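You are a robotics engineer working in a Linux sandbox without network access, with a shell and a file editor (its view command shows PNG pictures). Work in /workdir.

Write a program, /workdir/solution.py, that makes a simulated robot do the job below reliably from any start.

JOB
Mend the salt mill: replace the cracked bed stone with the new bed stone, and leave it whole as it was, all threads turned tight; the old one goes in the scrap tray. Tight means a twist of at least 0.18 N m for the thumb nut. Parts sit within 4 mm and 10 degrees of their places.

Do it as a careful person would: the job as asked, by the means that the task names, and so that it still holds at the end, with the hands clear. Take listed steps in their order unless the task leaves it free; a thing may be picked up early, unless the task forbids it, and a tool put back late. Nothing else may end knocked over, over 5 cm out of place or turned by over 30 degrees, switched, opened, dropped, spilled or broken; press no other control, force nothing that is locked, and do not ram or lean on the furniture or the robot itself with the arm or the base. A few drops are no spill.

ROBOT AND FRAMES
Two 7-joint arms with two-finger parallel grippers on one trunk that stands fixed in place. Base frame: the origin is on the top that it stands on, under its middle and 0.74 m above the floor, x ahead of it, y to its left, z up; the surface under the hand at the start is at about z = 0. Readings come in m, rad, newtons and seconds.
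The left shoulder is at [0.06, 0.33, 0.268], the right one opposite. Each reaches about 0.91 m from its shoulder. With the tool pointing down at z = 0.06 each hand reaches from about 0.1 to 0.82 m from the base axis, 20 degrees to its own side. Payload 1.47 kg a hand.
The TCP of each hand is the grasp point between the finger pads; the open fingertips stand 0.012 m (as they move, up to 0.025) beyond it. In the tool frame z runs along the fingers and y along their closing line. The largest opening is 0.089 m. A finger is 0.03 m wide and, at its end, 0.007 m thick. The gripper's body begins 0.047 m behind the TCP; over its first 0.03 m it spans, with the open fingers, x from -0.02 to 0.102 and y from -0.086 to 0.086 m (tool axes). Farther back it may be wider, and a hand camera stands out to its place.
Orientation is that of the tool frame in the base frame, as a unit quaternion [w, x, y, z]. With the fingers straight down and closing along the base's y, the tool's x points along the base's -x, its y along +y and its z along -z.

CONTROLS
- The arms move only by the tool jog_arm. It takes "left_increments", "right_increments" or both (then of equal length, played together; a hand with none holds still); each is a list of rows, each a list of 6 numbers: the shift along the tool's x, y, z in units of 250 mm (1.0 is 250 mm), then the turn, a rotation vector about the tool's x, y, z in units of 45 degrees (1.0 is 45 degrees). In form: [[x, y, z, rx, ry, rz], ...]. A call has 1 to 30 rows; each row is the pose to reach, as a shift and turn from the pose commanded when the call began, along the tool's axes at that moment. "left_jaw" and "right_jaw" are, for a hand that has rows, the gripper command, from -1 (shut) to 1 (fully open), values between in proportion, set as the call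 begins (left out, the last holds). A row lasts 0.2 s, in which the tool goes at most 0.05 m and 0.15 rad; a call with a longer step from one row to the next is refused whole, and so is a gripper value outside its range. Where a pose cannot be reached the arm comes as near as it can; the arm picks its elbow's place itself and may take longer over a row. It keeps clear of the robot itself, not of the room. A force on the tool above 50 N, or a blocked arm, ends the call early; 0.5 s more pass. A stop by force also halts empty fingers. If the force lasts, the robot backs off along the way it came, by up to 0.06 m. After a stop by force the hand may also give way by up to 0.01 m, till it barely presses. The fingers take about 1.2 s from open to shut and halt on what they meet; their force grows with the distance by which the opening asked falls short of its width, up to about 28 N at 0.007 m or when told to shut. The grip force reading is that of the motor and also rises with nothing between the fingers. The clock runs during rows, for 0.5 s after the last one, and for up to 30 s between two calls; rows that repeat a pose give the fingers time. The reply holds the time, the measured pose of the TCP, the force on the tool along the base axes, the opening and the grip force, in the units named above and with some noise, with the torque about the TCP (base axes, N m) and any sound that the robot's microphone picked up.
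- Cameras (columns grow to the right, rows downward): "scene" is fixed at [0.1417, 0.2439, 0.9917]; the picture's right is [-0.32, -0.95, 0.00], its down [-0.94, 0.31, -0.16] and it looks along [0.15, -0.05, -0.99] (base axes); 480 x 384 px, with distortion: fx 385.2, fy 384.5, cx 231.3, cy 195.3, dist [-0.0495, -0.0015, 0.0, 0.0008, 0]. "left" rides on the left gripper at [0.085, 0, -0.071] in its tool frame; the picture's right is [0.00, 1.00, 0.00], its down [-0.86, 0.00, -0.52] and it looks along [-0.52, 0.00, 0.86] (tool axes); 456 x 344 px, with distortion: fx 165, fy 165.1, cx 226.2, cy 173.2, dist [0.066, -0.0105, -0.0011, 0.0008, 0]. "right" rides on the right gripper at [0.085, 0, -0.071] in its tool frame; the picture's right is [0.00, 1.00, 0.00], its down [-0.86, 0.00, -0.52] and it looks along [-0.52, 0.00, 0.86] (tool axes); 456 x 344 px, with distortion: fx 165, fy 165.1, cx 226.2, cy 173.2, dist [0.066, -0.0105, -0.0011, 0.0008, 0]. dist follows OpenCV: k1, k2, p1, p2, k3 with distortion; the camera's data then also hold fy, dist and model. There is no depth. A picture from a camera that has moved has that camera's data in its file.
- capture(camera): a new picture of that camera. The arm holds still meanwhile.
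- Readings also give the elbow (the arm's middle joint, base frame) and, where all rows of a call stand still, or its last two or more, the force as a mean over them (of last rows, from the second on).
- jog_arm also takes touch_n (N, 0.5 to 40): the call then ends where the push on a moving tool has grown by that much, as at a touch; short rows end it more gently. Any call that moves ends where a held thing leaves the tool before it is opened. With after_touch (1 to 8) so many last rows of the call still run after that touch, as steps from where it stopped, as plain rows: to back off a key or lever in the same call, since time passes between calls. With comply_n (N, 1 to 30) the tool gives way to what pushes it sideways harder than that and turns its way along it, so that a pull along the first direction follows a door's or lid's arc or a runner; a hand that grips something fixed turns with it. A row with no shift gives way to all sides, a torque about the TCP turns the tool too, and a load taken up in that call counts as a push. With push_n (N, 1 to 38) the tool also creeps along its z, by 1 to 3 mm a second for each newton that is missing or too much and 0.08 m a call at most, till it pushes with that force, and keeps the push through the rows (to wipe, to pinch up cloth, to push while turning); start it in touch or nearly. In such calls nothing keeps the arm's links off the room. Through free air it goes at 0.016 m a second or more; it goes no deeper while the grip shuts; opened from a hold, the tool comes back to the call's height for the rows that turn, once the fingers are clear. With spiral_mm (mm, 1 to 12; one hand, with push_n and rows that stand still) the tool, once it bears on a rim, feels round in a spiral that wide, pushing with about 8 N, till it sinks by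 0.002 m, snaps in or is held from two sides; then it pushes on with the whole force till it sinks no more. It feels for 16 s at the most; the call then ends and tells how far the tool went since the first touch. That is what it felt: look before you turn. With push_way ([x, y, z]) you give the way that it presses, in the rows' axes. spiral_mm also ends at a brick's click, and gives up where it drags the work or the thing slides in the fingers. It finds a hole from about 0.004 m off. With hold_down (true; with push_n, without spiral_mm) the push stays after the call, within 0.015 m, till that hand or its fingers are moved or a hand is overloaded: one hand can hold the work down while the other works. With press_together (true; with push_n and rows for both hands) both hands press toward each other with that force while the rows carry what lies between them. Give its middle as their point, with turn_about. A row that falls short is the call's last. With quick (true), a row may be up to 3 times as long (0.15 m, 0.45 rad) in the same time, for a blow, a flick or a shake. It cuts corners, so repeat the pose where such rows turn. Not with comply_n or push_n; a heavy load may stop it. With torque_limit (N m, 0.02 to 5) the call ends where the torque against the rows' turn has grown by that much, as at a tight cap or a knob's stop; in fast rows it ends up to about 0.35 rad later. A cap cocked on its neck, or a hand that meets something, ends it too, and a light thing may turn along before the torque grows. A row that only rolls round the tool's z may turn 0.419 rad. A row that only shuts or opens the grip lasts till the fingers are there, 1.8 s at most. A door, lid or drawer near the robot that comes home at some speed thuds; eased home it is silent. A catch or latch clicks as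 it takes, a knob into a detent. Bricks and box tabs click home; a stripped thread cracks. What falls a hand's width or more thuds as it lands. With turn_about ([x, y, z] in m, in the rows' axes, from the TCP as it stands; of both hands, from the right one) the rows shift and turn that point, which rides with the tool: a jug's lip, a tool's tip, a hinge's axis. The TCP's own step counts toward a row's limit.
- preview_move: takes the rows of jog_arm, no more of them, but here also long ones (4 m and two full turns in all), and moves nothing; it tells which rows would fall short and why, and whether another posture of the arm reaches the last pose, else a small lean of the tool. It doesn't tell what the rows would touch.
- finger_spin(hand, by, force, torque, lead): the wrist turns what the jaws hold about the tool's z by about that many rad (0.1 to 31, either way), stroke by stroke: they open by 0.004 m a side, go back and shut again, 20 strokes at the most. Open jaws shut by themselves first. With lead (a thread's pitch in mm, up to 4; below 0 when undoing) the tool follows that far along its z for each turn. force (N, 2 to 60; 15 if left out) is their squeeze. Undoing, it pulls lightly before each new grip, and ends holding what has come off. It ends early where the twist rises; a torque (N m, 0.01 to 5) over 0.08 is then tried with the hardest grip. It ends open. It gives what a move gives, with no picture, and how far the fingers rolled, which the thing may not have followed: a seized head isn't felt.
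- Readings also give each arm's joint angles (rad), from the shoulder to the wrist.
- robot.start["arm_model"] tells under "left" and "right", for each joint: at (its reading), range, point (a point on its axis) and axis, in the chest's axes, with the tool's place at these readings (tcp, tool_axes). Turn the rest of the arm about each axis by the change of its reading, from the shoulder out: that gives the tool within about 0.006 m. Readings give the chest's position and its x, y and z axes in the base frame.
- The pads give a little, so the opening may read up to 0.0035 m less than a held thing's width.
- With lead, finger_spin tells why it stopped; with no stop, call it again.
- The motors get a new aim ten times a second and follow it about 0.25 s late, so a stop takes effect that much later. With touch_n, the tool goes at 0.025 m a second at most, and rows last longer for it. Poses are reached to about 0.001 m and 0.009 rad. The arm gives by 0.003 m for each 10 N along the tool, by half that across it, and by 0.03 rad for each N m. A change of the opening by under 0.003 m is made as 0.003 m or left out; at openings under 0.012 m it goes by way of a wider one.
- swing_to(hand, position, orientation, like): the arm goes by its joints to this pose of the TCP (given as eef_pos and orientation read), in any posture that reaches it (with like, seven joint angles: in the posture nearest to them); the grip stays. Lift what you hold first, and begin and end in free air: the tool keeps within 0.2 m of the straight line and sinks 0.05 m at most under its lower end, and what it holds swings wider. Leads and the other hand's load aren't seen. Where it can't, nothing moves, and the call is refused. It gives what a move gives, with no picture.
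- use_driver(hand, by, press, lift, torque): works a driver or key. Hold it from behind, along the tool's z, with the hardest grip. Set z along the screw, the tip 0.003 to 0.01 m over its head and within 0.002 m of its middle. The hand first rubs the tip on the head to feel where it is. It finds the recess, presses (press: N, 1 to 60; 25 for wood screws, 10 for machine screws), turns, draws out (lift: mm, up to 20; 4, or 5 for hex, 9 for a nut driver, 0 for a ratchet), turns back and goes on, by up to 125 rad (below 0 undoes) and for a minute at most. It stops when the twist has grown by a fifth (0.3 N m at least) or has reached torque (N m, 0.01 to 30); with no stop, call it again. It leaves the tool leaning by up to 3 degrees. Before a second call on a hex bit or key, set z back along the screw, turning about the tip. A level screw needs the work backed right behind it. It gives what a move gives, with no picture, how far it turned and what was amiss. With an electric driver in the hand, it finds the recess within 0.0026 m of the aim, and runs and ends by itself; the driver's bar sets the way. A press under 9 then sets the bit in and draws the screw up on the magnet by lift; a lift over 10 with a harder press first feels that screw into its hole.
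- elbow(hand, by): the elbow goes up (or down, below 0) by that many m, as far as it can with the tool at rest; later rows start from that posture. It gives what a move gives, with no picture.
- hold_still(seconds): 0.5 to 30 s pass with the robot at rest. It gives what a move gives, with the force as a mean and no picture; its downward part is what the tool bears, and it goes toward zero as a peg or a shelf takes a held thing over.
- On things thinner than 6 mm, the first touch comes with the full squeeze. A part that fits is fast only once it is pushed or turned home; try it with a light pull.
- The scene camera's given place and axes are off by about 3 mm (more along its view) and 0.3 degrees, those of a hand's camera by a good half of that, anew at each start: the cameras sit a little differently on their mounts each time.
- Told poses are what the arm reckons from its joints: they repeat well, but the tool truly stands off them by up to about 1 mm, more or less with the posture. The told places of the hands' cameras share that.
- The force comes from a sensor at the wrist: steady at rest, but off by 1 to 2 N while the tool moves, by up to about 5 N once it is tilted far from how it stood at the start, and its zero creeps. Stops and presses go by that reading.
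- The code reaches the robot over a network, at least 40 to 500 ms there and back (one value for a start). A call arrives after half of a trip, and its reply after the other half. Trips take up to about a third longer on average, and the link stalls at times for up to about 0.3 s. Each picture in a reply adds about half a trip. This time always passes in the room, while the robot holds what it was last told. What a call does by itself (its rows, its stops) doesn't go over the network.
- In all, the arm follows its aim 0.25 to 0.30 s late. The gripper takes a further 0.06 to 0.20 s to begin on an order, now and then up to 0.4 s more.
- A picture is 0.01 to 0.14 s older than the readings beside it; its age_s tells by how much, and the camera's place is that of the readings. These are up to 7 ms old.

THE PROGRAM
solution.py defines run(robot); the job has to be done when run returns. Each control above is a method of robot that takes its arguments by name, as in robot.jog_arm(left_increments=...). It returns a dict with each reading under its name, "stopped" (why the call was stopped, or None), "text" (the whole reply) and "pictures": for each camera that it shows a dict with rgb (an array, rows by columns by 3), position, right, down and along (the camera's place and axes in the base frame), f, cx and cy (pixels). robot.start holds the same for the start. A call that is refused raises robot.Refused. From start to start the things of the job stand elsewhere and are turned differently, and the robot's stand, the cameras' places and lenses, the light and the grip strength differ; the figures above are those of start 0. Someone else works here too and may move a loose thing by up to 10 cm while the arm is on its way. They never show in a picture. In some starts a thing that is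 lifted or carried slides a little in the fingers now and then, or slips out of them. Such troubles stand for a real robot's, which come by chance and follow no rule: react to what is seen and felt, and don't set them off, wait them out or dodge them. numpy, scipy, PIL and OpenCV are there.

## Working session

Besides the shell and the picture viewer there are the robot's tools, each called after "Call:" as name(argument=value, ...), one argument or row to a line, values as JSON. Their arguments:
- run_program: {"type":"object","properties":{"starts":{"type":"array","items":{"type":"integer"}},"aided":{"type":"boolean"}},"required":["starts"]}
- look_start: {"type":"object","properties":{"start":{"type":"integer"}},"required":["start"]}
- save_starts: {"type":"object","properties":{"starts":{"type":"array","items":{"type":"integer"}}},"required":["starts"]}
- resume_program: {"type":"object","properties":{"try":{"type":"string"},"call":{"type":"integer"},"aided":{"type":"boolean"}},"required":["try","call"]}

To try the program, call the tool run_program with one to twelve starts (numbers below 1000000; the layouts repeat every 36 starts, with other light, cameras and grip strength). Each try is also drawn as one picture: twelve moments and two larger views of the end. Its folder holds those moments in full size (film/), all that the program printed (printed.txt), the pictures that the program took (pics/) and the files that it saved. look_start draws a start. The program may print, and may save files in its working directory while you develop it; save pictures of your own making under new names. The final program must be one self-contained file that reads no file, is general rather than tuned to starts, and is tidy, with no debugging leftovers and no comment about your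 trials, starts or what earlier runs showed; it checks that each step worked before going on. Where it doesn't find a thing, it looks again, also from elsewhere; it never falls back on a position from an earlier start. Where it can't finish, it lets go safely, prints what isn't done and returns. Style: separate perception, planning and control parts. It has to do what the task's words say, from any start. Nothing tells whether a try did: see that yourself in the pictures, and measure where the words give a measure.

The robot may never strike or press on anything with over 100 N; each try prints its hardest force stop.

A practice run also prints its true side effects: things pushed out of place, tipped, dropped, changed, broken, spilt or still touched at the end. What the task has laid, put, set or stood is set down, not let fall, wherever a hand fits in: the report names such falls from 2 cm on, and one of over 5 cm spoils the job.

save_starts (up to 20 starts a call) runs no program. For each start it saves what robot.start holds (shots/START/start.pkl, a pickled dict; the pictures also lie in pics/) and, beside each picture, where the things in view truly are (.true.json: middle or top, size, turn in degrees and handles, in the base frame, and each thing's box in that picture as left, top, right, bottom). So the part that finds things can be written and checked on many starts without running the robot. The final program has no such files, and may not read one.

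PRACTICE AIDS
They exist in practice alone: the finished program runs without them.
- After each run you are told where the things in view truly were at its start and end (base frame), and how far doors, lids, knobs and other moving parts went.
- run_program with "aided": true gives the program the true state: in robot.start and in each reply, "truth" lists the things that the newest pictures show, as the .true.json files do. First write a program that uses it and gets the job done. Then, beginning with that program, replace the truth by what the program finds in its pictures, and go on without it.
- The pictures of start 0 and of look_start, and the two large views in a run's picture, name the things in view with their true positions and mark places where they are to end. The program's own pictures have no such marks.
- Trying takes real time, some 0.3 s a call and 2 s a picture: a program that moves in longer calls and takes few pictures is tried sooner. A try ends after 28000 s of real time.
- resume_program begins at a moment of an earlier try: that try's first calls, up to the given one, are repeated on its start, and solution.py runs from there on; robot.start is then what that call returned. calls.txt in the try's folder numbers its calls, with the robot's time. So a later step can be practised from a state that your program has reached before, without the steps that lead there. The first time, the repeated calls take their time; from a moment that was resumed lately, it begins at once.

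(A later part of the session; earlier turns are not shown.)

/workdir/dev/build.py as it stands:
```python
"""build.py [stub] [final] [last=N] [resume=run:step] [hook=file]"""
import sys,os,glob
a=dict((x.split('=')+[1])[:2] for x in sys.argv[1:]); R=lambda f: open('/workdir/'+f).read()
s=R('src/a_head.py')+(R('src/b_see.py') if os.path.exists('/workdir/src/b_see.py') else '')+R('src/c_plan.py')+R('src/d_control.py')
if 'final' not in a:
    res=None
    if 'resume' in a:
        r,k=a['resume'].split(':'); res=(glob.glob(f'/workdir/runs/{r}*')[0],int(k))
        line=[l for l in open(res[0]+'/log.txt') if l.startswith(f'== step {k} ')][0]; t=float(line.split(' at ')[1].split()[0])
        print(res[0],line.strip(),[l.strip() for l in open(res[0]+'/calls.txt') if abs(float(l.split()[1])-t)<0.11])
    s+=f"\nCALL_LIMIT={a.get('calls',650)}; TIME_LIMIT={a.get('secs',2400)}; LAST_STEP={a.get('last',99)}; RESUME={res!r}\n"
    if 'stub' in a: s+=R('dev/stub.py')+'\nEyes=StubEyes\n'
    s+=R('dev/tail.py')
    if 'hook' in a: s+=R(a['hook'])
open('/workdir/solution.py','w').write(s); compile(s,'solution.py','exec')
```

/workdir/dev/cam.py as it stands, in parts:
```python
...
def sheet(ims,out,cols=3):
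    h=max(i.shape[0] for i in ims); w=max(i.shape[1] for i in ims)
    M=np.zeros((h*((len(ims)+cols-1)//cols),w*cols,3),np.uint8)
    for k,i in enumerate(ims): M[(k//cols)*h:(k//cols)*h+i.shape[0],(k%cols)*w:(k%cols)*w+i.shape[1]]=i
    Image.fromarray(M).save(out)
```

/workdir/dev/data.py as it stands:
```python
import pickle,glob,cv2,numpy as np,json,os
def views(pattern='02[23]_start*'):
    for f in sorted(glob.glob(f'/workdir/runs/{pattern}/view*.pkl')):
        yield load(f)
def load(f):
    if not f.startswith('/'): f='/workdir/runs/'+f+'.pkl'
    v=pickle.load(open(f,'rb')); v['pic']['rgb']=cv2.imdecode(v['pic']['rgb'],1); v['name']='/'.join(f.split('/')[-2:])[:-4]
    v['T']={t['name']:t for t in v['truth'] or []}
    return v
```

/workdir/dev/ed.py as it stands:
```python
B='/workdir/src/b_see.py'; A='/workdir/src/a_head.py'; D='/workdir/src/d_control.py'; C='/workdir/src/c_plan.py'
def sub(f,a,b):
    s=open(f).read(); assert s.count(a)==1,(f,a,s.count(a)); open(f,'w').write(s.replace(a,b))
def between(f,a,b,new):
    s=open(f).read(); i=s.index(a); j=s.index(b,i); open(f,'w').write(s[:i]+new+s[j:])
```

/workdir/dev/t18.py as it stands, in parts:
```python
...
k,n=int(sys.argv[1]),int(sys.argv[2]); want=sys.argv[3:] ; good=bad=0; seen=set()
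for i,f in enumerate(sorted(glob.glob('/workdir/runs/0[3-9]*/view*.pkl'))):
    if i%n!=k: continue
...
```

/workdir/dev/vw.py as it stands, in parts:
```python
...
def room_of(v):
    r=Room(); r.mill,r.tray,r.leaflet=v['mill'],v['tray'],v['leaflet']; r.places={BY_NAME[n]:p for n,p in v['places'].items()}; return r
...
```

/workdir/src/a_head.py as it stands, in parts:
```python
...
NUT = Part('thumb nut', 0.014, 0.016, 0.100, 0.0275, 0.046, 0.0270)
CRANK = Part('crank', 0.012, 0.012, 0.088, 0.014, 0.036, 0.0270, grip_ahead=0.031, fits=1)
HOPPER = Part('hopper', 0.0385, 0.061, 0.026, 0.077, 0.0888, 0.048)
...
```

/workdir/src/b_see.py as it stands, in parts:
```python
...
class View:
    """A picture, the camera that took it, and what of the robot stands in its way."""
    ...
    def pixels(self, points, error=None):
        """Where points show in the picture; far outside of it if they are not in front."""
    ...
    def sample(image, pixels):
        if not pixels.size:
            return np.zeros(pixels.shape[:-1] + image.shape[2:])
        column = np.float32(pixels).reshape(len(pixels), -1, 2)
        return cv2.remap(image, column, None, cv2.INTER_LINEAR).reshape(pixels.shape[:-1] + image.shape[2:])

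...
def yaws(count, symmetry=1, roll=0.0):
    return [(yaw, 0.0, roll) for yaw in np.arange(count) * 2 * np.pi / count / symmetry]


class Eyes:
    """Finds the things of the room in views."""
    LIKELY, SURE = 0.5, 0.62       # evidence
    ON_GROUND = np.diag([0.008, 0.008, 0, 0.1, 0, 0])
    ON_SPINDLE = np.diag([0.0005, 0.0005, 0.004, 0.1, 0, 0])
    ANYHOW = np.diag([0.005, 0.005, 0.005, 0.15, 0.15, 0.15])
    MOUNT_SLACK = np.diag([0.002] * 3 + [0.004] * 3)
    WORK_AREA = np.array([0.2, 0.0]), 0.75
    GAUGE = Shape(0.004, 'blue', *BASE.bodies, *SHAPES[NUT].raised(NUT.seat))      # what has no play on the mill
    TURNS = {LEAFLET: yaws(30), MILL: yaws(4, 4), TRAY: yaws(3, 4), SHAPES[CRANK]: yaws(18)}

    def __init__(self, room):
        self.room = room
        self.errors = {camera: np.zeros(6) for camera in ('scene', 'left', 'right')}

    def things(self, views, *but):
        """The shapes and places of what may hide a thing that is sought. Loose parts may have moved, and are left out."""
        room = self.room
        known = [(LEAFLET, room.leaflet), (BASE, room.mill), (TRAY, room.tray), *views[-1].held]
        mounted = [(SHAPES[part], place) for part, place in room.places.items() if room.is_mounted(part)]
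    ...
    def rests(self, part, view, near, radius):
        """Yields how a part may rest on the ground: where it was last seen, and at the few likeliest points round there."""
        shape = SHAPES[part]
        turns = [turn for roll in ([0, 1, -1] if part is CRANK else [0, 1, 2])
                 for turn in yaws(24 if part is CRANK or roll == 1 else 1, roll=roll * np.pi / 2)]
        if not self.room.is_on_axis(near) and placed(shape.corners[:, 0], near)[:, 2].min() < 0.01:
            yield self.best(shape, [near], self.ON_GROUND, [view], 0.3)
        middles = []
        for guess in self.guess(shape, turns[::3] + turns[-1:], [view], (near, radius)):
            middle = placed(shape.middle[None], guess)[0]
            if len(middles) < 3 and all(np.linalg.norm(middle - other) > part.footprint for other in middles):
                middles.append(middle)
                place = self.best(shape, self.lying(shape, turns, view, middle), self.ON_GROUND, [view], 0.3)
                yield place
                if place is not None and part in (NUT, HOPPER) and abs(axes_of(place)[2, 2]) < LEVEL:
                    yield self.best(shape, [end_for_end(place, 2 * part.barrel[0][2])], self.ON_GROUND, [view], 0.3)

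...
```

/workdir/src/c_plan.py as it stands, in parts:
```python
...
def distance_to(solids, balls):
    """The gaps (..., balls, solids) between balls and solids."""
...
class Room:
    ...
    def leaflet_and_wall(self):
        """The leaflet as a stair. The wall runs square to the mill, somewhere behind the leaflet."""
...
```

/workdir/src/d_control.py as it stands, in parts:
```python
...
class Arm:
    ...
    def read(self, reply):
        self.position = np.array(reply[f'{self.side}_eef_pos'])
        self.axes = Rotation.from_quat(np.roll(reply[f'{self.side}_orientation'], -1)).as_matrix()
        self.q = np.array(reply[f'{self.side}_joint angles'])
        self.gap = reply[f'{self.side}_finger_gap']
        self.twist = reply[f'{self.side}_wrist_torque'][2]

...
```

```bash
cd /workdir; sed -n 400,701p src/d_control.py
```

```text
    def locate(self, part, near):
        """Looks for a part where it should be, and failing that all about and lying anyhow."""
        def find(view):
            place = self.find(part, view, near)
            if place is None:
                self.fallen.add(part)
                return self.eyes.find_fallen(part, view, near, 0.8)
            return place
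        self.room.places[part] = self.search(find, near)

    def locate_tray(self):
        self.room.tray = self.search(lambda view: self.eyes.follow(TRAY, [view], self.room.tray), self.room.tray)

    def move(self, part, put):
        """Brings a part to where it is to go, from wherever an earlier attempt has left it."""
        try:
            for _ in range(5):
                if not self.arm.held:
                    self.take(part)
                if not self.arm.askew:
                    return put(part)
                self.lay_aside(part)
            raise Mishap(f'the {part.name} could not be stood up')
        except OutOfReach:
            if self.arm.held:
                self.lay_aside(part, for_other_arm=True)
            self.hand_over()
            raise

    def go_to_mill(self, targets, hover, extra_cost=0.0, opening=None):
        if self.arm is not self.fitter:
            raise OutOfReach(f'the {self.fitter.side} arm has to do the work on the mill')
        return self.travel(targets, hover, ['mill'], extra_cost, opening)

    def take(self, part):
        """Lifts a part from wherever it is."""
        arm, room = self.arm, self.room
        if part not in room.places or part in self.fallen and room.is_mounted(part):
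            self.fallen.add(part)
            arm.release(FULL_OPENING)
            self.locate(part, room.places.get(part, room.let_go_at))
        try:
            self.take_hold(part)
        except Mishap:
            self.fallen.add(part)
            raise
        if not arm.askew:
            self.fallen.discard(part)
        arm.rise(part.hover, step=0.012 if room.is_on_axis(room.places.pop(part)) else 0.03)

    def take_hold(self, part):
        arm, room = self.arm, self.room
        if room.is_mounted(part):
            target = self.go_to_mill(grasp_poses(part, room.places[part]), part.hover, opening=part.opening)
            self.stance[part.seat, part.tilt] = target[3]
            arm.move(at_height(target, max(target[2] + 0.03, SPINDLE_TOP + 0.025)))
        else:
            target = self.close_in(part)
        if arm.feel(target, 5.0):
            raise Mishap(f'the fingers met something on their way to the {part.name}')
        if part is NUT and room.is_mounted(part):
            self.unscrew()
        else:
            arm.grip(part, room.places[part])

    def close_in(self, part):
        """Brings the open fingers just over a part on the table, wherever it now is. Gives the pose to grip in."""
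        arm, room = self.arm, self.room
        for first in (True, False, False, False, False):
            targets = taking_poses(part, room.places[part])
            try:
                target = self.travel(targets, part.hover, [part], self.onward_cost(part, targets), part.opening)
            except OutOfReach:
                self.drag(part)
                continue
            if first and (target := self.aim_again(part, target, 0.020)) is None:
                continue
            arm.move(at_height(target, self.TOP_OF_THINGS + target[2]))
            touched = arm.feel(at_height(target, target[2] + 0.03), 5.0)
            if touched:
                arm.rise(part.hover)
            target = self.aim_again(part, target, 0.010)
            if target is not None and not touched:
                arm.move(at_height(target, arm.position[2]))
                return target
            arm.rise(part.hover)
        raise Mishap(f'the {part.name} could not be reached')

    def drag(self, part):
        """Draws a part away from what keeps the open fingers from it, with the shut fingertips on its top."""
        arm, room = self.arm, self.room
        place = room.places[part]
        middle = placed(SHAPES[part].middle[None], place)[0]
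        shift = arm.planner.way_out(part, middle)
        top = placed(SHAPES[part].corners[:, 0], place)[:, 2].max() + fingertip(0.0)
        targets = np.array([[*middle[:2] + 0.2 * shift, top, yaw, 0.0] for yaw in np.arange(12) * np.pi / 6])
        target = self.travel(targets, part.hover, [part], opening=0.0)
        arm.move(at_height(target, top + self.TOP_OF_THINGS))
        if arm.feel(at_height(target, max(top - 0.035, 0.003 + fingertip(0.0))), 2.0):
            arm.jog(arm.rows(arm.pose + np.outer(np.linspace(0.1, 1, 10), [*shift, 0, 0, 0])), push_n=4.0)
            arm.aim = arm.position, arm.axes
        arm.rise(part.hover)
        arm.release(FULL_OPENING)
        self.fallen.add(part)
        self.locate(part, place)

    def aim_again(self, part, target, leeway):
        """Looks at a part. Gives the pose to grip it in, or None if that is too far from the one planned."""
        place = self.find(part, self.look(), self.room.places[part])
        if place is None:
            self.arm.rise(part.hover)
            self.locate(part, self.room.places[part])
            return None
        self.room.places[part] = place
        poses = taking_poses(part, place, target[3:4])
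        changes = np.linalg.norm((poses - target)[:, :3], axis=1) + 0.05 * np.abs(wrap(poses - target)[:, 3:]).sum(1)
        return poses[changes.argmin()] if changes.min() < leeway else None

    def seat_poses(self, part, hold):
        """Poses that put a held part on its seat, and a cost for each that favours its turn as it was."""
        count = part.fits or 24
        turns = wrap(np.arange(count) * 2 * np.pi / count)
        poses = grasp_poses(part, at_height(self.room.mill, part.seat), self.room.mill[3] + turns - hold[3], hold[:3])
        if part in (HOPPER, RUNNER):
            return poses, 3.0 * (np.abs(turns) > 0.1)
        return poses, 0.3 * np.abs(wrap(poses[:, 3] - self.stance.get((part.seat, part.tilt), poses[:, 3])))

    def onward_cost(self, part, grips):
        """For poses that grip a part: what it will then cost to stand it up, or to put it back on the mill as it was."""
        place = self.room.places[part]
        if lean_of(place) > LEVEL:
            tilts = righting_tilt(place, grips)
            return np.where(is_endwise(place, grips), 8.0, 3 * np.abs(tilts - np.clip(tilts, 0, MOST_TILT)))
        if part not in (HOPPER, RUNNER):
            return 0.0
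        poses = grasp_poses(part, at_height(self.room.mill, part.seat), self.room.mill[3] + grips[:, 3] - place[3])
        cost, _ = self.arm.planner.stances(poses, part.hover, hand_balls(part.opening), ['mill'])
        return np.minimum(cost, 4.0) + 0.2 * np.abs(wrap(poses[:, 3] - self.stance.get((part.seat, 0.0), 0.0)))

    # ---- putting parts down -----------------------------------------------------------------

    def check_hold(self, view):
        """Sees how the part lies in the fingers now."""
        arm = self.arm
        seen = self.eyes.find_held(arm.held, view, arm.held_place, arm.pose[3])
        if seen is not None:
            arm.held_place = seen
        return seen is not None

    def set_down(self, target, floor):
        """Lowers the held part until it stands at a height, and lets go of it."""
        arm, part = self.arm, self.arm.held
        down = at_height(target, floor + arm.depth)
        arm.move(at_height(down, down[2] + self.TOP_OF_THINGS))
        if not arm.feel(at_height(down, down[2] - 0.008), 3.0) or arm.position[2] > down[2] + 0.008:
            raise Mishap(f'the {part.name} did not come to stand where it should')
        place = arm.held_place
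        self.room.places[part] = place if lean_of(place) > np.pi / 4 else np.r_[place[:2], floor, place[3], 0, 0]
        arm.release(part.opening)
        arm.rise(part.hover)

    def lay_aside(self, part, for_other_arm=False):
        arm = self.arm
        spots, costs = arm.planner.spots(part, (self.other if for_other_arm else self.fitter).chain.foot, self.tried)
        if not len(spots):
            raise Mishap('no free spot is known')
        yaws = arm.pose[3] + np.arange(6) * np.pi / 3
        middle = placed(SHAPES[part].middle[None], arm.hold)[0]
        targets = np.array([[*spot - (turn_z(yaw) @ middle)[:2], arm.depth, yaw, arm.tilt] for spot in spots for yaw in yaws])
        costs = np.repeat(costs, len(yaws))
        if arm.askew:              # it has to be taken again, with the camera toward its top
            ahead, aside, _ = axes_of(arm.hold)[:, 2]
            again = targets * [1, 1, 1, 1, 0] + [0, 0, 0, np.arctan2(-aside, 0.3 - ahead), 0]
            costs += np.minimum(arm.planner.stances(again, part.hover, hand_balls(part.opening))[0], 20.0)
        target = self.travel(targets, part.hover, extra_cost=costs)
        spot = target[:3] + turn_z(target[3]) @ middle
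        self.tried.append(spot[:2])
        view = self.look()
        if not arm.askew:
            self.check_hold(view)
        if not self.eyes.is_bare(view, spot, part.footprint + 0.012):
            raise Mishap('the spot is no longer free')
        self.set_down(target, 0.0)
        self.tried.pop()

    def scrap(self, part):
        arm, room = self.arm, self.room
        targets = grasp_poses(part, at_height(room.tray, TRAY_FLOOR), offset=arm.hold[:3])
        costs, _ = arm.planner.stances(targets, part.hover, arm.hand(), ['tray'])
        upright = at_height(targets, part.hover) * [1, 1, 1, 1, 0]         # so that the part does not hide the tray
        self.travel(upright, part.hover, extra_cost=costs)
        self.locate_tray()
        targets = grasp_poses(part, at_height(room.tray, TRAY_FLOOR), offset=arm.hold[:3])
        self.set_down(self.travel(targets, part.hover, ['tray']), TRAY_FLOOR)
        self.locate_tray()
        self.locate(part, room.places.pop(part))
        if not room.is_scrapped(part):
            raise Mishap(f'the {part.name} is not in the tray')

    def lower_on_spindle(self, part, seat):
        """Slides the held part down the spindle until its underside is at a height."""
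        arm = self.arm
        targets, costs = self.seat_poses(part, arm.hold)
        yaw = self.go_to_mill(targets, part.hover, costs)[3]
        arm.askew = True           # unless it goes down
        if not self.check_hold(self.look()) or lean_of(arm.held_place) > LEVEL:
            raise Mishap(f'the {part.name} does not lie level in the fingers')
        if part.fits:
            yaw -= wrap(part.fits * (yaw + arm.hold[3] - self.room.mill[3])) / part.fits
        target = grasp_poses(part, at_height(self.room.mill, seat), [yaw], arm.hold[:3])[0]
        arm.move(at_height(target, SPINDLE_TOP + 0.008 - arm.hold[2]))
        for _ in range(4):
            arm.feel(at_height(target, target[2] - 0.004))
            if arm.position[2] < target[2] + 0.0035:
                return
            arm.search_hole(6.0)
            if arm.position[2] < target[2] + 0.002:
                return
            target[:2] = arm.position[:2]
        raise Mishap(f'the {part.name} did not go down the spindle')

    def mount(self, part):
        self.lower_on_spindle(part, part.seat)
        self.arm.release(part.opening)
        self.arm.rise(part.hover, step=0.025)
        self.locate(part, self.room.let_go_at)
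        if not self.room.is_seated(part):
            raise Mishap(f'the {part.name} is not on its seat')

    # ---- the thumb nut ----------------------------------------------------------------------

    def spin_range(self):
        low, high = self.arm.planner.spin_range(self.arm.q, self.arm.pose, hand_balls(NUT.width + 0.010))
        if high - low < 1.0:
            raise Mishap('there is no room to turn the nut')
        return low, high

    def regrip_nut(self, angle, turns_up):
        """Lets go of the nut, turns the hand and takes the nut again, so many turns above its seat."""
        arm = self.arm
        place = at_height(self.room.mill, NUT.seat + PITCH * np.clip(turns_up, 0, self.THREAD_TURNS))
        arm.release(NUT.width + 0.010)
        arm.roll(angle)
        arm.move(grasp_poses(NUT, place, [arm.pose[3]])[0])
        arm.grip(NUT, place)

    def unscrew(self):
        """Turns the nut off its thread, and ends holding it."""
        arm, turns = self.arm, (self.room.places[NUT][2] - NUT.seat) / PITCH
        while turns < 2.5 * self.THREAD_TURNS:
            low, high = self.spin_range()
            left = 2 * np.pi * max(self.THREAD_TURNS + 0.3 - turns, 0.6)
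            stroke = left / np.ceil(left / (high - low))
            self.regrip_nut((low + high - stroke) / 2, turns)
            made, stopped = arm.roll(stroke, PITCH)
            if stopped or made < stroke / 2:
                raise Mishap('the nut could not be turned')
            turns += made / (2 * np.pi)
            self.room.places[NUT][2] = NUT.seat + PITCH * min(turns, self.THREAD_TURNS)
            if turns > self.THREAD_TURNS:
                held_at = arm.pose
                if not arm.feel(at_height(held_at, held_at[2] + 0.006), 6.0):
                    return
                arm.move(held_at)
        raise Mishap('the nut did not come off')

    def screw_on(self, part):
        """Runs the nut down its thread: fast until it drags, slowly until it resists, then until the twist is measured."""
        arm = self.arm
        self.lower_on_spindle(part, part.seat + THREAD_LENGTH + 0.0007)
        self.room.places[part] = at_height(self.room.mill, part.seat + THREAD_LENGTH)
        strokes = [lambda low: arm.roll(low, PITCH, torque_limit=0.16),
                   lambda low: arm.roll(max(low, -2.8), PITCH, 0.1, torque_limit=0.28),
                   lambda low: arm.tighten(min(-low, 1.6), TIGHT + 0.06)]
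        turns = 0.0
        for _ in range(40):
            made, ended = strokes[0](self.spin_range()[0])
            turns, strokes = turns - made / (2 * np.pi), strokes[ended:]
            self.room.places[part][2] = part.seat + PITCH * max(self.THREAD_TURNS - turns, 0)
            if not strokes or turns > 1.5 * self.THREAD_TURNS:
                break
            low, high = self.spin_range()
            self.regrip_nut(high if len(strokes) == 3 else np.clip(low + 3.0, 0, high), self.THREAD_TURNS - turns)
        arm.release(part.opening)
        if strokes or turns < self.THREAD_TURNS - 1:
            raise Mishap('the nut did not come tight at the end of its thread')
        arm.rise(part.hover)
        self.locate(part, self.room.let_go_at)
        if not self.room.is_seated(part):
            raise Mishap(f'the {part.name} is not on its seat')


def run(robot):
    job = Job(robot)
    steps = job.steps()
    for done, (_, step) in enumerate(steps):
        if not job.attempt(step):
            job.give_up()
            print('Not done:', '; '.join(name for name, _ in steps[done:]))
            return
    print('The mill is mended, and the cracked stone lies in the scrap tray.')
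```

```bash
cd /workdir; export OMP_NUM_THREADS=1 OPENBLAS_NUM_THREADS=1; rm -rf /tmp/src_v5; cp -r src /tmp/src_v5; python3 - <<'E'
exec(open('dev/ed.py').read())
sub(B,"""        turns = [turn for roll in ([0, 1, -1] if part is CRANK else [0, 1, 2])
                 for turn in yaws(24 if part is CRANK or roll == 1 else 1, roll=roll * np.pi / 2)]
""","""        turns = [turn for roll in self.ROLLS.get(part, (0, 90, 180))
                 for turn in yaws(24 if part is CRANK or roll % 180 else 1, roll=np.radians(roll))]
""")
sub(B,"""SHAPES[CRANK]: yaws(18)}
""","""SHAPES[CRANK]: yaws(18)}
    ROLLS = {NUT: (0, 39, 90, 180), CRANK: (0, 90, -90), HOPPER: (0, 90, 122, 180)}      # degrees that a part can rest at
""")
E
python3 dev/build.py; sed -n 250,352p src/b_see.py; cat dev/vw.py; ls runs | tail -50 | tr '\n' ' '
```

```text
                  for colour, (points, facets) in shape.specks.items()]
        weights = [2.0 if colour == shape.main_colour else 1.0 for colour in shape.specks]
        points, facets = shape.halo
        outside = 1.5 * mean(self.likeness(shape.main_colour), points, shape.facing(places, self.eye, facets).sum(2) == 1)
        return np.average(inside, 0, weights) - outside

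    def outline(self, shape, place, others):
        """The marks of a shape that should show as edges: on its silhouette, and on its creases."""
        facing = shape.facing(place, self.eye)[shape.beside]
        marks = np.flatnonzero(facing.any(1) & (shape.creased | ~facing.all(1)))
        points = placed(shape.marks[marks], place)
        return marks[self.shows(points, [(shape, place), *others])]

    def edges(self, shape, place, reach, others):
        """Looks across a shape's outline, so many pixels to either side, for the picture's own edges.

        Gives the marks, the edges' pixels and normals, how far off they lie, the length of each, and its strength.
        """
        marks = self.outline(shape, place, others)
        if not len(marks):
            return None
        pixels = self.pixels(placed(shape.marks[marks], place))
        runs = self.pixels(placed(shape.marks[marks] + shape.runs[marks], place)) - pixels
        lengths = np.linalg.norm(runs, axis=1) + 1e-6
        normals = runs[:, ::-1] * [1, -1] / lengths[:, None]
        steps = np.arange(-reach - 1.5, reach + 1.6, 0.5)
        across = pixels[:, None] + steps[:, None] * normals[:, None]
        strips = np.mean([self.sample(self.contrasts, across + share * runs[:, None]) for share in (-0.33, 0, 0.33)], 0)
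        slopes = np.linalg.norm(strips[:, 4:] - strips[:, :-4], axis=2) / (strips[..., 2].mean(1, keepdims=True) + 30)
        before, here, after = slopes[:, :-2], slopes[:, 1:-1], slopes[:, 2:]
        appeal = np.sqrt(here) * (here >= np.maximum(before, after)) * np.exp(-(steps[3:-3] / reach) ** 2)
        best = np.arange(len(marks)), appeal.argmax(1)
        offsets = steps[3:-3][best[1]] + 0.25 * ((after - before) / (2 * here - before - after + 1e-9))[best].clip(-1, 1)
        strengths = (here ** 2 / (here ** 2 + 0.12 ** 2) * (appeal > 0))[best]
        return Edges(shape.marks[marks], pixels + offsets[:, None] * normals, normals, offsets, lengths, strengths)


def fit(shape, place, slack, views, others=(), reaches=(5, 3, 2, 2), mount_slack=np.zeros((0, 6))):
    """Moves a shape from a place till its outline lies on the views' edges.

    slack: rows of the likely changes of the place. With mount_slack, the error of the camera's mount is found too.
    """
    changes, start = block_diag(slack, mount_slack), np.r_[place, np.zeros(6)]
    amounts = np.zeros(len(changes))
    for reach in reaches:
        state = start + amounts @ changes
        rows = [np.zeros((0, len(changes) + 2))]
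        for view in views:
            edges = view.edges(shape, state[:6], reach, others)
            if edges:
                pixels = np.array([view.pixels(placed(edges.marks, state[:6] + nudge[:6]), view.error + nudge[6:])
                                   for nudge in (np.zeros(12), *changes / 100)])
                slopes = 100 * np.sum((pixels[1:] - pixels[0]) * edges.normals, 2)
                rows.append(np.column_stack([*slopes, edges.offsets, edges.strengths * np.minimum(edges.lengths / 4, 1)]))
        slopes, offsets, trust = np.split(np.vstack(rows), [-2, -1], 1)
        step = np.zeros((len(changes), 1))
        for scale in np.array([0.8, 0.5, 0.35, 0.25, 0.25]) * reach:
            weighted = slopes * trust / (1 + ((offsets - slopes @ step) / scale) ** 2) ** 2
            step = np.linalg.solve(weighted.T @ slopes + np.eye(len(changes)), weighted.T @ offsets - amounts[:, None])
        amounts += step[:, 0]
        views[0].error += step[:, 0] @ changes[:, 6:]
    return place + amounts @ changes[:, :6]


def evidence(shape, place, views, others):
    """From 0 to 1, how well the views bear a place out: the shape must show, lie on edges, and stand out in its colour."""
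    shown, found, length, inside, outside = 0.0, 0.0, 10.0, [], []
    for view in views:
        edges = view.edges(shape, place, 4, others)
        specks, facets = shape.specks[shape.main_colour]
        specks, halo = placed(specks[shape.facing(place, view.eye, facets)], place), placed(shape.halo[0], place)
        if edges is None or not len(specks):
            continue
        found += (edges.strengths * np.exp(-0.5 * (edges.offsets / 2) ** 2)) @ edges.lengths
        length += edges.lengths.sum()
        shown += np.mean(view.shows(specks, others))
        specks = specks[view.shows(specks, [(shape, place), *others])]
        halo = halo[view.shows(halo, others) & ~shape.hides(place, view.eye, 2 * halo - view.eye)]
        inside += list(view.sample(view.likeness(shape.main_colour), view.pixels(specks)))
        outside += list(view.sample(view.likeness(shape.main_colour), view.pixels(halo)))
    contrast = sum(inside) / (len(inside) + 1) - sum(outside) / (len(outside) + 1)
    return found / length * min(1.0, shown / 0.7) * min(1.0, contrast / 0.65)


def guesses(shape, places, views, others, count=4):
    """Yields the few places, each near one of those given, where the views most resemble a shape."""
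    masks = [view.mask(others) for view in views]

    def scores(places):
        return np.concatenate([sum(view.resemblance(shape, some, mask) for view, mask in zip(views, masks))
                               for some in np.array_split(places, len(places) // 2000 + 1)])

    def middles(places):
        return placed(shape.middle[None], places)[:, 0]
    chance, merit = np.random.default_rng(0), scores(places) if len(places) else np.zeros(1)
    for _ in range(count):
        if merit.max() <= 0:
            return
        best = places[merit.argmax(), None]
        merit[np.linalg.norm(middles(places) - middles(best), axis=1) < 4 * shape.spacing] = 0
        for shift, turn, quarters in ((1.0, 0.2, 4), (0.6, 0.1, 1), (0.3, 0.05, 1)):
            trials = np.tile(best, (300, 1))
            trials[1:, 3] += chance.normal(0, turn, 299) + chance.integers(quarters, size=299) * np.pi / 2
"""vw.py run/viewNNN ... : pictures with the believed things drawn in"""
exec(open('/workdir/dev/see.py').read())
def room_of(v):
    r=Room(); r.mill,r.tray,r.leaflet=v['mill'],v['tray'],v['leaflet']; r.places={BY_NAME[n]:p for n,p in v['places'].items()}; return r
def setup(name):
    v=load(name); w=mkview(v,v.get('error',np.zeros(6)).copy()); return v,w,Eyes(room_of(v))
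if __name__=='__main__':
    ims=[]
    for name in sys.argv[1:]:
        v,w,eyes=setup(name); th=eyes.things([w])
        ims.append(overlay(w,v['pic']['rgb'],th,size=456,others=th)[56:400])
    sheet(ims,'dev/v.png',3)
034_start101 035_start104 035_start105 036_start1 036_start2 037_start2 037_start3 037_start5 037_start6 038_start5 038_start7 039_start10 039_start11 039_start13 039_start8 040_start106 040_start107 040_start108 040_start109 040_start110 040_start111 041_start107 042_start107 043_start107 044_start112 044_start113 044_start114 044_start115 044_start116 044_start117 045_start118 045_start119 045_start120 045_start121 045_start122 045_start123 045_start124 045_start125 045_start126 045_start127 045_start128 045_start129 046_start127 047_start127 048_start14 048_start15 048_start16 048_start17 048_start18 048_start20 
```

```bash
cd /workdir; export OMP_NUM_THREADS=1 OPENBLAS_NUM_THREADS=1; cat dev/see.py | head -30; sed -i "s#runs/0\[3-9\]\*/view#runs/'+os.environ.get('RUNS','0[3-9]')+'*/view#" dev/t18.py; (RUNS=048 timeout 550 python3 dev/t18.py 0 2 > /tmp/a0.txt 2>&1 &  RUNS=048 timeout 550 python3 dev/t18.py 1 2 > /tmp/a1.txt 2>&1; wait); cat /tmp/a0.txt /tmp/a1.txt | sort | cut -c1-150 | head -70
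```

```text
import sys,time,warnings; sys.path.insert(0,'/workdir/dev'); warnings.simplefilter('ignore')
exec(open('/workdir/src/a_head.py').read()+open('/workdir/src/b_see.py').read()+open('/workdir/src/c_plan.py').read())
from data import *
from cam import sheet,proj
np.set_printoptions(precision=3,suppress=True,linewidth=200)
TRUE_NAME = {NUT: 'thumb nut', CRANK: 'mill crank', HOPPER: 'wooden hopper', RUNNER: 'runner stone', OLD_STONE: 'cracked bed stone', NEW_STONE: 'new bed stone'}
BY_NAME={p.name:p for p in TRUE_NAME}
def true_place(t, part=None):
    p = np.array([*t['centre'], np.radians(t['yaw']),0,0]); p[2] -= t['size'][2] / 2
    if part is CRANK:
        tl = np.radians(t['tilt']); p[:2] -= (0.0345 + 0.018 * np.sin(tl)) * turn_z(p[3])[:2, 0]; p[2] += 0.0345 * np.sin(tl); p[4]=tl
    if t['name']=='leaflet': p[3]+=np.pi/2; p[:2]-=0.0965*turn_z(p[3])[:2,0]
    return p
def hand_of(pose,gap): return fingers(gap),place_of(pose[:3],attitude(pose))
def mkview(v,error=None):
    return View(v['pic'],np.zeros(6) if error is None else error,v['balls'],hand_of(v['pose'],v['gap']) if v['camera']!='scene' else None,v['held'] and (SHAPES[BY_NAME[v['held']]],np.r_[v['held_place'],0,0][:6]))
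def overlay(view,rgb,things,centre=None,half=None,size=400,others=(),edges=True,gamma=1.0,flip=True):
    if centre is None: uv=view.size/2; r=view.size[0]/2
    else:
        uv=view.pixels(np.array(centre,float)); r=np.linalg.norm(view.pixels(centre+half*view.told[1][:,0])-uv)
    s=size/2/r; sg=-1 if view.focal[0]<250 and flip else 1; M=np.array([[sg*s,0,size/2-sg*s*uv[0]],[0,sg*s,size/2-sg*s*uv[1]]]); im=cv2.warpAffine(rgb,M,(size,size),flags=cv2.INTER_CUBIC)
    im=(255*(im/255.)**gamma).astype(np.uint8)
    to=lambda p: tuple(np.round((M@np.r_[p,1])*16).clip(-1e6,1e6).astype(int).tolist())
    for shape,place in things:
        m=view.outline(shape,place,[o for o in others if o[0] is not shape])
        for a,d in zip(shape.marks[m],shape.runs[m]):
            p=view.pixels(placed(np.array([a-0.3*d,a+0.3*d]),place)); cv2.line(im,to(p[0]),to(p[1]),(0,255,0),1,cv2.LINE_AA,4)
    return im
def lift(z): return np.array([0,0,z,0,0,0.])
def others_of(v,skip=None):
048_start15/view009 hopper z 0.18 err 9 tilt 13 90 0.63 4.8s
048_start16/view064 hopper z 0.18 err inf tilt 180 None False 2.3s
048_start16/view071 hopper z 0.17 err 15 tilt 90 90 0.69 3.1s
048_start18/view029 hopper z 0.17 err inf tilt 120 None False 0.2s
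048_start18/view030 hopper z 0.26 err inf tilt 120 None False 0.2s
048_start18/view048 hopper z 0.07 err inf tilt 120 None False 5.3s
048_start18/view066 hopper z 0.07 err inf tilt 120 None False 3.9s
048_start18/view081 hopper z 0.07 err inf tilt 120 None False 4.6s
048_start20/view009 hopper z 0.17 err inf tilt 120 None False 0.2s
048_start20/view010 hopper z 0.26 err inf tilt 120 None False 3.6s
048_start20/view011 hopper z 0.26 err inf tilt 120 None False 0.2s
048_start20/view059 hopper z 0.07 err 15 tilt 120 122 0.52 3.9s
good 70 bad 7
good 75 bad 5
```

```bash
cd /workdir; export OMP_NUM_THREADS=1 OPENBLAS_NUM_THREADS=1; python3 dev/vw.py 048_start18/view029 048_start18/view030 048_start18/view048 048_start20/view009 048_start20/view010 048_start20/view059
```

```text
(no output)
```

View /workdir/dev/v.png

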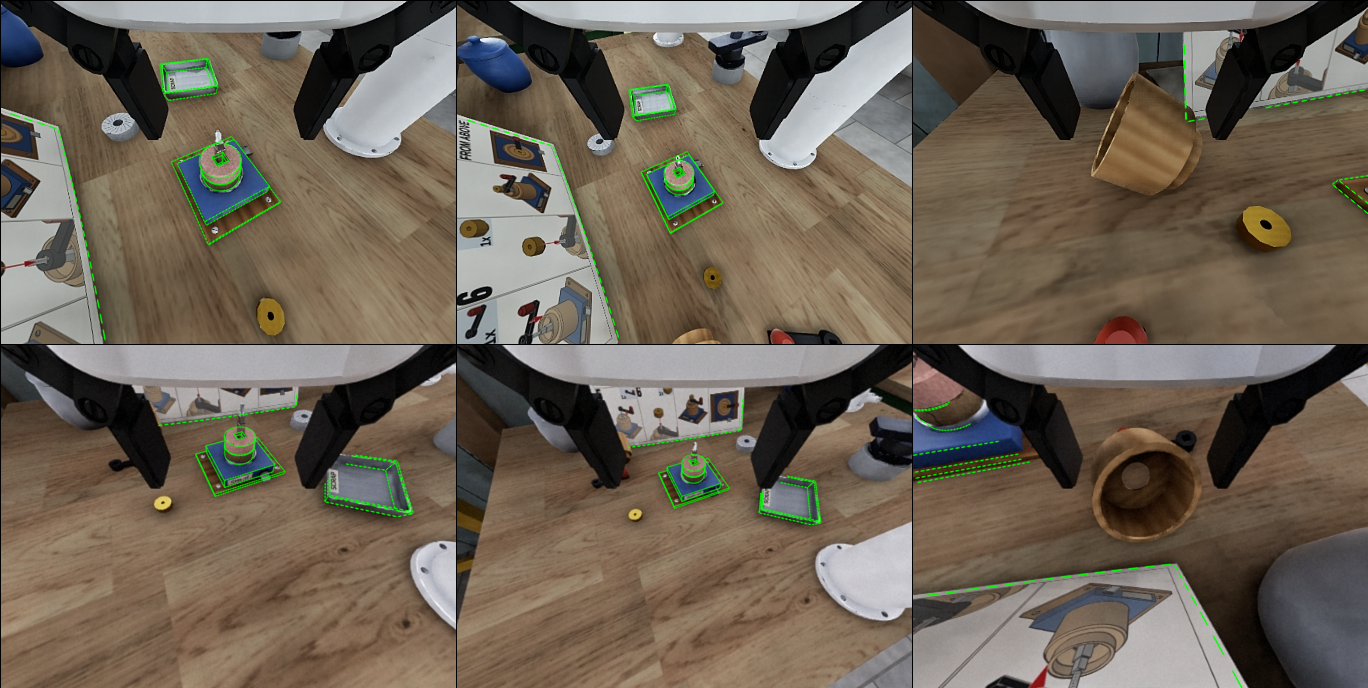

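```bash
cd /workdir; export OMP_NUM_THREADS=1 OPENBLAS_NUM_THREADS=1; cat dev/data.py | head -40; cat dev/tail.py; cat dev/h_drop2.py; cat dev/pl.py
```

```text
import pickle,glob,cv2,numpy as np,json,os
def views(pattern='02[23]_start*'):
    for f in sorted(glob.glob(f'/workdir/runs/{pattern}/view*.pkl')):
        yield load(f)
def load(f):
    if not f.startswith('/'): f='/workdir/runs/'+f+'.pkl'
    v=pickle.load(open(f,'rb')); v['pic']['rgb']=cv2.imdecode(v['pic']['rgb'],1); v['name']='/'.join(f.split('/')[-2:])[:-4]
    v['T']={t['name']:t for t in v['truth'] or []}
    return v
# ---- dev: watchdog, log, snapshots
import pickle, time, os, io
np.set_printoptions(precision=4, suppress=True, linewidth=200)
_print = print
LOG = open('log.txt', 'w') if not globals().get('FAKE') else None
def log(*a):
    if LOG: _print(*a, file=LOG, flush=True)
    else: _print(*a)
def print(*a):
    if LOG: log(*a)
    _print(f"[{DEV['step'][:14]} {DEV['time']:.0f}]", *a)
DEV = dict(truth=None, n=0, step='', job=None, pics=0, time=0.0)
class Watchdog(BaseException): pass
class Proxy:
    def __init__(s, robot):
        s.r = robot; s.start = robot.start; s.Refused = robot.Refused; DEV['truth'] = robot.start.get('truth')
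    def __getattr__(s, name):
        f = getattr(s.r, name)
        def call(**kw):
            DEV['n'] += 1
            if DEV['n'] > CALL_LIMIT or time.time() - DEV['t0'] > TIME_LIMIT: raise Watchdog()
            try: r = f(**kw)
            except s.r.Refused as e:
                log('  REFUSED', name, e); raise
            h = kw.get('hand') or kw.get('camera') or ('left' if 'left_increments' in kw else 'right')
            if h == 'scene': h = 'left'
            opts = {k: (np.round(v, 2).tolist() if not isinstance(v, str) else v) for k, v in kw.items() if 'increments' not in k and k not in ('hand', 'camera', 'position', 'orientation', 'like', 'push_way')}
            rows = len(kw.get(h + '_increments', []))
            extra = [l for l in r['text'].split('\n') if l and not l.startswith(('right_', 'chest', 'left_', 'left joints', 'right joints', 'time', 'picture'))]
            if name == 'preview_move':
                if 'fall short' in r['text']: log('  preview:', r['text'][:300])
                return r
            if name != 'capture':
                DEV['time'] = r['time']
                R = Rotation.from_quat(np.roll(r[h + '_orientation'], -1)).as_matrix()
                log(f"  {r['time']:6.1f} {name[:7]} {h[0]} n={rows} {opts or ''} p={r[h + '_eef_pos']} yaw={np.degrees(np.arctan2(-R[0, 1], R[1, 1])):.0f} F={r[h + '_force']} Tz={r[h + '_wrist_torque'][2]} g={r[h + '_finger_gap']} q={np.round(r[h + '_joint angles'], 1).tolist()}", *[l.split('; the commanded')[0].replace('stopped in ', '')[:200] for l in extra])
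            if name == 'capture':
                DEV['truth'] = r.get('truth'); job = DEV['job']; a = job.arm
                pic = dict(r['pictures'][kw['camera']]); pic['rgb'] = cv2.imencode('.png', pic['rgb'])[1]
                rec = dict(pic=pic, camera=kw['camera'], truth=r.get('truth'), step=DEV['step'], time=DEV['time'], pose=a.pose, gap=a.gap, held=a.held and a.held.name,
                           held_place=a.held_place if a.held else None, balls=np.vstack([a.balls(), job.other.balls()]), places={p.name: v.copy() for p, v in job.room.places.items()},
                           error=job.eyes.errors[kw['camera']].copy(), mill=job.room.mill, tray=job.room.tray, leaflet=job.room.leaflet, caller=[f.name for f in __import__('traceback').extract_stack()[-6:-1]])
                DEV['pics'] += 1
                pickle.dump(rec, open(f"view{DEV['pics']:03d}.pkl", 'wb'))
                log('        view', DEV['pics'])
            return r
        return call
PARTS_BY_NAME = {k: v for k, v in list(globals().items()) if isinstance(v, Part)}
class Saver(pickle.Pickler):
    def persistent_id(s, o):
        if isinstance(o, Proxy): return ('robot', '')
        if isinstance(o, View): return ('global', 'CALL_LIMIT')
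        if isinstance(o, Part): return ('global', [k for k, v in PARTS_BY_NAME.items() if v is o][0])
        if isinstance(o, type) and globals().get(o.__name__) is o and o.__module__ == Job.__module__: return ('global', o.__name__)
class Loader(pickle.Unpickler):
    def persistent_load(s, i): return s.robot if i[0] == 'robot' else globals()[i[1]]
def logged(cls, name):
    f = getattr(cls, name)
    def g(self, *a, **k):
        t0 = time.process_time(); r = f(self, *a, **k)
        log(f'      {name}', *[x.name for x in a if isinstance(x, Part)], '->', r if r is None or isinstance(r, (bool, np.bool_)) else np.r_[np.round(r[:3] * 1000, 1), np.round(np.degrees(r[3:]), 1)].tolist(), f'ev {DEV.get("ev", 0):.2f} {time.process_time() - t0:.1f}s'); DEV['ev'] = 0
        return r
    setattr(cls, name, g)
_evidence = evidence
def evidence(*a):
    e = _evidence(*a); DEV['ev'] = max(DEV.get('ev', 0), e); return e
for _n in ('seek', 'find', 'find_held', 'calibrate', 'is_bare', 'find_fallen'):
    if hasattr(Eyes, _n): logged(Eyes, _n)
def run(robot):
    DEV['t0'] = time.time()
    robot = Proxy(robot); first = 0
    if RESUME:
        l = Loader(open(RESUME[0] + f'/snap{RESUME[1]:02d}.pkl', 'rb')); l.robot = robot; job = l.load(); first = RESUME[1]
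        if not hasattr(job, 'fallen'): job.fallen = set()
    else:
        job = Job(robot)
        st = dict(robot.start); pickle.dump(st, open('start.pkl', 'wb'))
    DEV['job'] = job
    if 'HOOK' in globals(): HOOK(job)
    steps = job.steps()
    try:
        for k, (name, step) in enumerate(steps):
            if k < first: continue
            if k >= LAST_STEP: return
            log(f'== step {k} {name} at {DEV["time"]} s, real {time.time() - DEV["t0"]:.0f} s, cpu {time.process_time():.0f} s, calls {DEV["n"]}'); DEV['step'] = name
            Saver(open(f'snap{k:02d}.pkl', 'wb')).dump(job)
            if not job.attempt(step):
                job.give_up(); print('Not done:', name); return
        print(f'DONE at {DEV["time"]} s, real {time.time() - DEV["t0"]:.0f} s, cpu {time.process_time():.0f} s, calls {DEV["n"]}')
    except Watchdog:
        print('WATCHDOG')
    except Exception:
        print(__import__('traceback').format_exc()[-900:])

DROPS = dict(rng=None, done=set())
_jog = Arm.jog
def jog(self, rows, opening=None, **options):
    rng = DROPS['rng']; key = DEV['step']
    if self.held and not options and opening is None and len(rows) >= 2 and key not in DROPS['done'] and self.held not in DEV['job'].room.places and key[0].isdigit() and np.abs(rows[-1, :2]).max() > 0.1:
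        k = int(rng.integers(1, len(rows)))
        if _jog(self, rows[:k], None): return True
        DROPS['done'].add(key); part = self.held
        print('DROP', part.name, (self.held_place[:3] * 1000).round(0))
        step = rows[k] - rows[k - 1]; step[3:] = 0; step[2] = 0; gap = self.gap
        self.order('jog_arm', **{f'{self.side}_increments': [(0.7 * step).tolist(), (1.4 * step).tolist(), (2.1 * step).tolist()], f'{self.side}_jaw': float(min(1, 2 * (gap + 0.012) / FULL_OPENING - 1))})
        self.aim = self.position, self.axes
        return _jog(self, np.zeros((1, 6)), 0.0)
    return _jog(self, rows, opening, **options)
Arm.jog = jog
_steps = Job.steps
def steps(self):
    s = _steps(self)[:4]
    for k in range(3):
        s += [(f'{2 * k} off hopper', partial(self.move, HOPPER, self.lay_aside)), (f'{2 * k + 1} on hopper', partial(self.move, HOPPER, self.mount))]
    return s
Job.steps = steps
def HOOK(job):
    DROPS['rng'] = np.random.default_rng(int(abs(job.arm.position[0]) * 1e6 + time.time()) % 100000)
exec(open('/workdir/dev/vw.py').read().split("if __name__")[0])
def planner_of(name):
    v=load(name); st=pickle.load(open('/workdir/runs/'+name.split('/')[0]+'/start.pkl','rb')); room=room_of(v)
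    ch={s:Chain(st['arm_model'][s],np.array(st['chest position'])) for s in('left','right')}
    room.feet=[c.foot for c in ch.values()]; room.resting_arm=v['balls'][len(v['balls'])//2:]
    return v,room,Planner(ch[v['camera']],room)
def why(pl,targets,hand,ignore):
    Q=pl.chain.postures(targets)
    for k in range(len(targets)):
        print(targets[k].round(3))
        for q in Q[:,k]:
            if np.isnan(q).any(): print('   no ik'); continue
            b=pl.chain.balls(q[None],hand)[0]; S=pl.room.solids(ignore); d=distance_to(S,b); i,j=np.unravel_index(d.argmin(),d.shape)
            print('  ',q.round(2),'margin %.2f'%np.minimum(q-pl.chain.low,pl.chain.high-q).min(),'gap %.3f'%pl.room.clearance(b,ignore),'ball',i,'solid',j,np.round(S[j],2),'%.3f'%d.min())
```

```bash
cd /workdir; export OMP_NUM_THREADS=1 OPENBLAS_NUM_THREADS=1; cat > dev/t19.py <<'E'
exec(open('/workdir/dev/vw.py').read().split("if __name__")[0])
ims=[]
for run in sorted(glob.glob('/workdir/runs/04[45]_*'))[:17]+['/workdir/runs/048_start14']:
    st=pickle.load(open(run+'/start.pkl','rb')); v=load(run+'/view007.pkl'); room=room_of(v)
    w=View(st['pictures']['scene'],np.zeros(6),np.zeros((0,4)))
    g=np.moveaxis(np.mgrid[1.0:-0.2:-0.005,0.8:-0.8:-0.005,0:1],0,-1)[:,:,0]
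    im=w.sample(st['pictures']['scene']['rgb'],w.pixels(g)).astype(np.uint8)
    d=distance_to(room.leaflet_and_wall()[-1:],np.insert(g,3,0.0,axis=2))[...,0]
    im[(d>0)&(d<0.006)]=(255,0,0)
    ims.append(im)
sheet(ims,'dev/v.png',5)
E
python3 dev/t19.py
```

```text
(no output)
```

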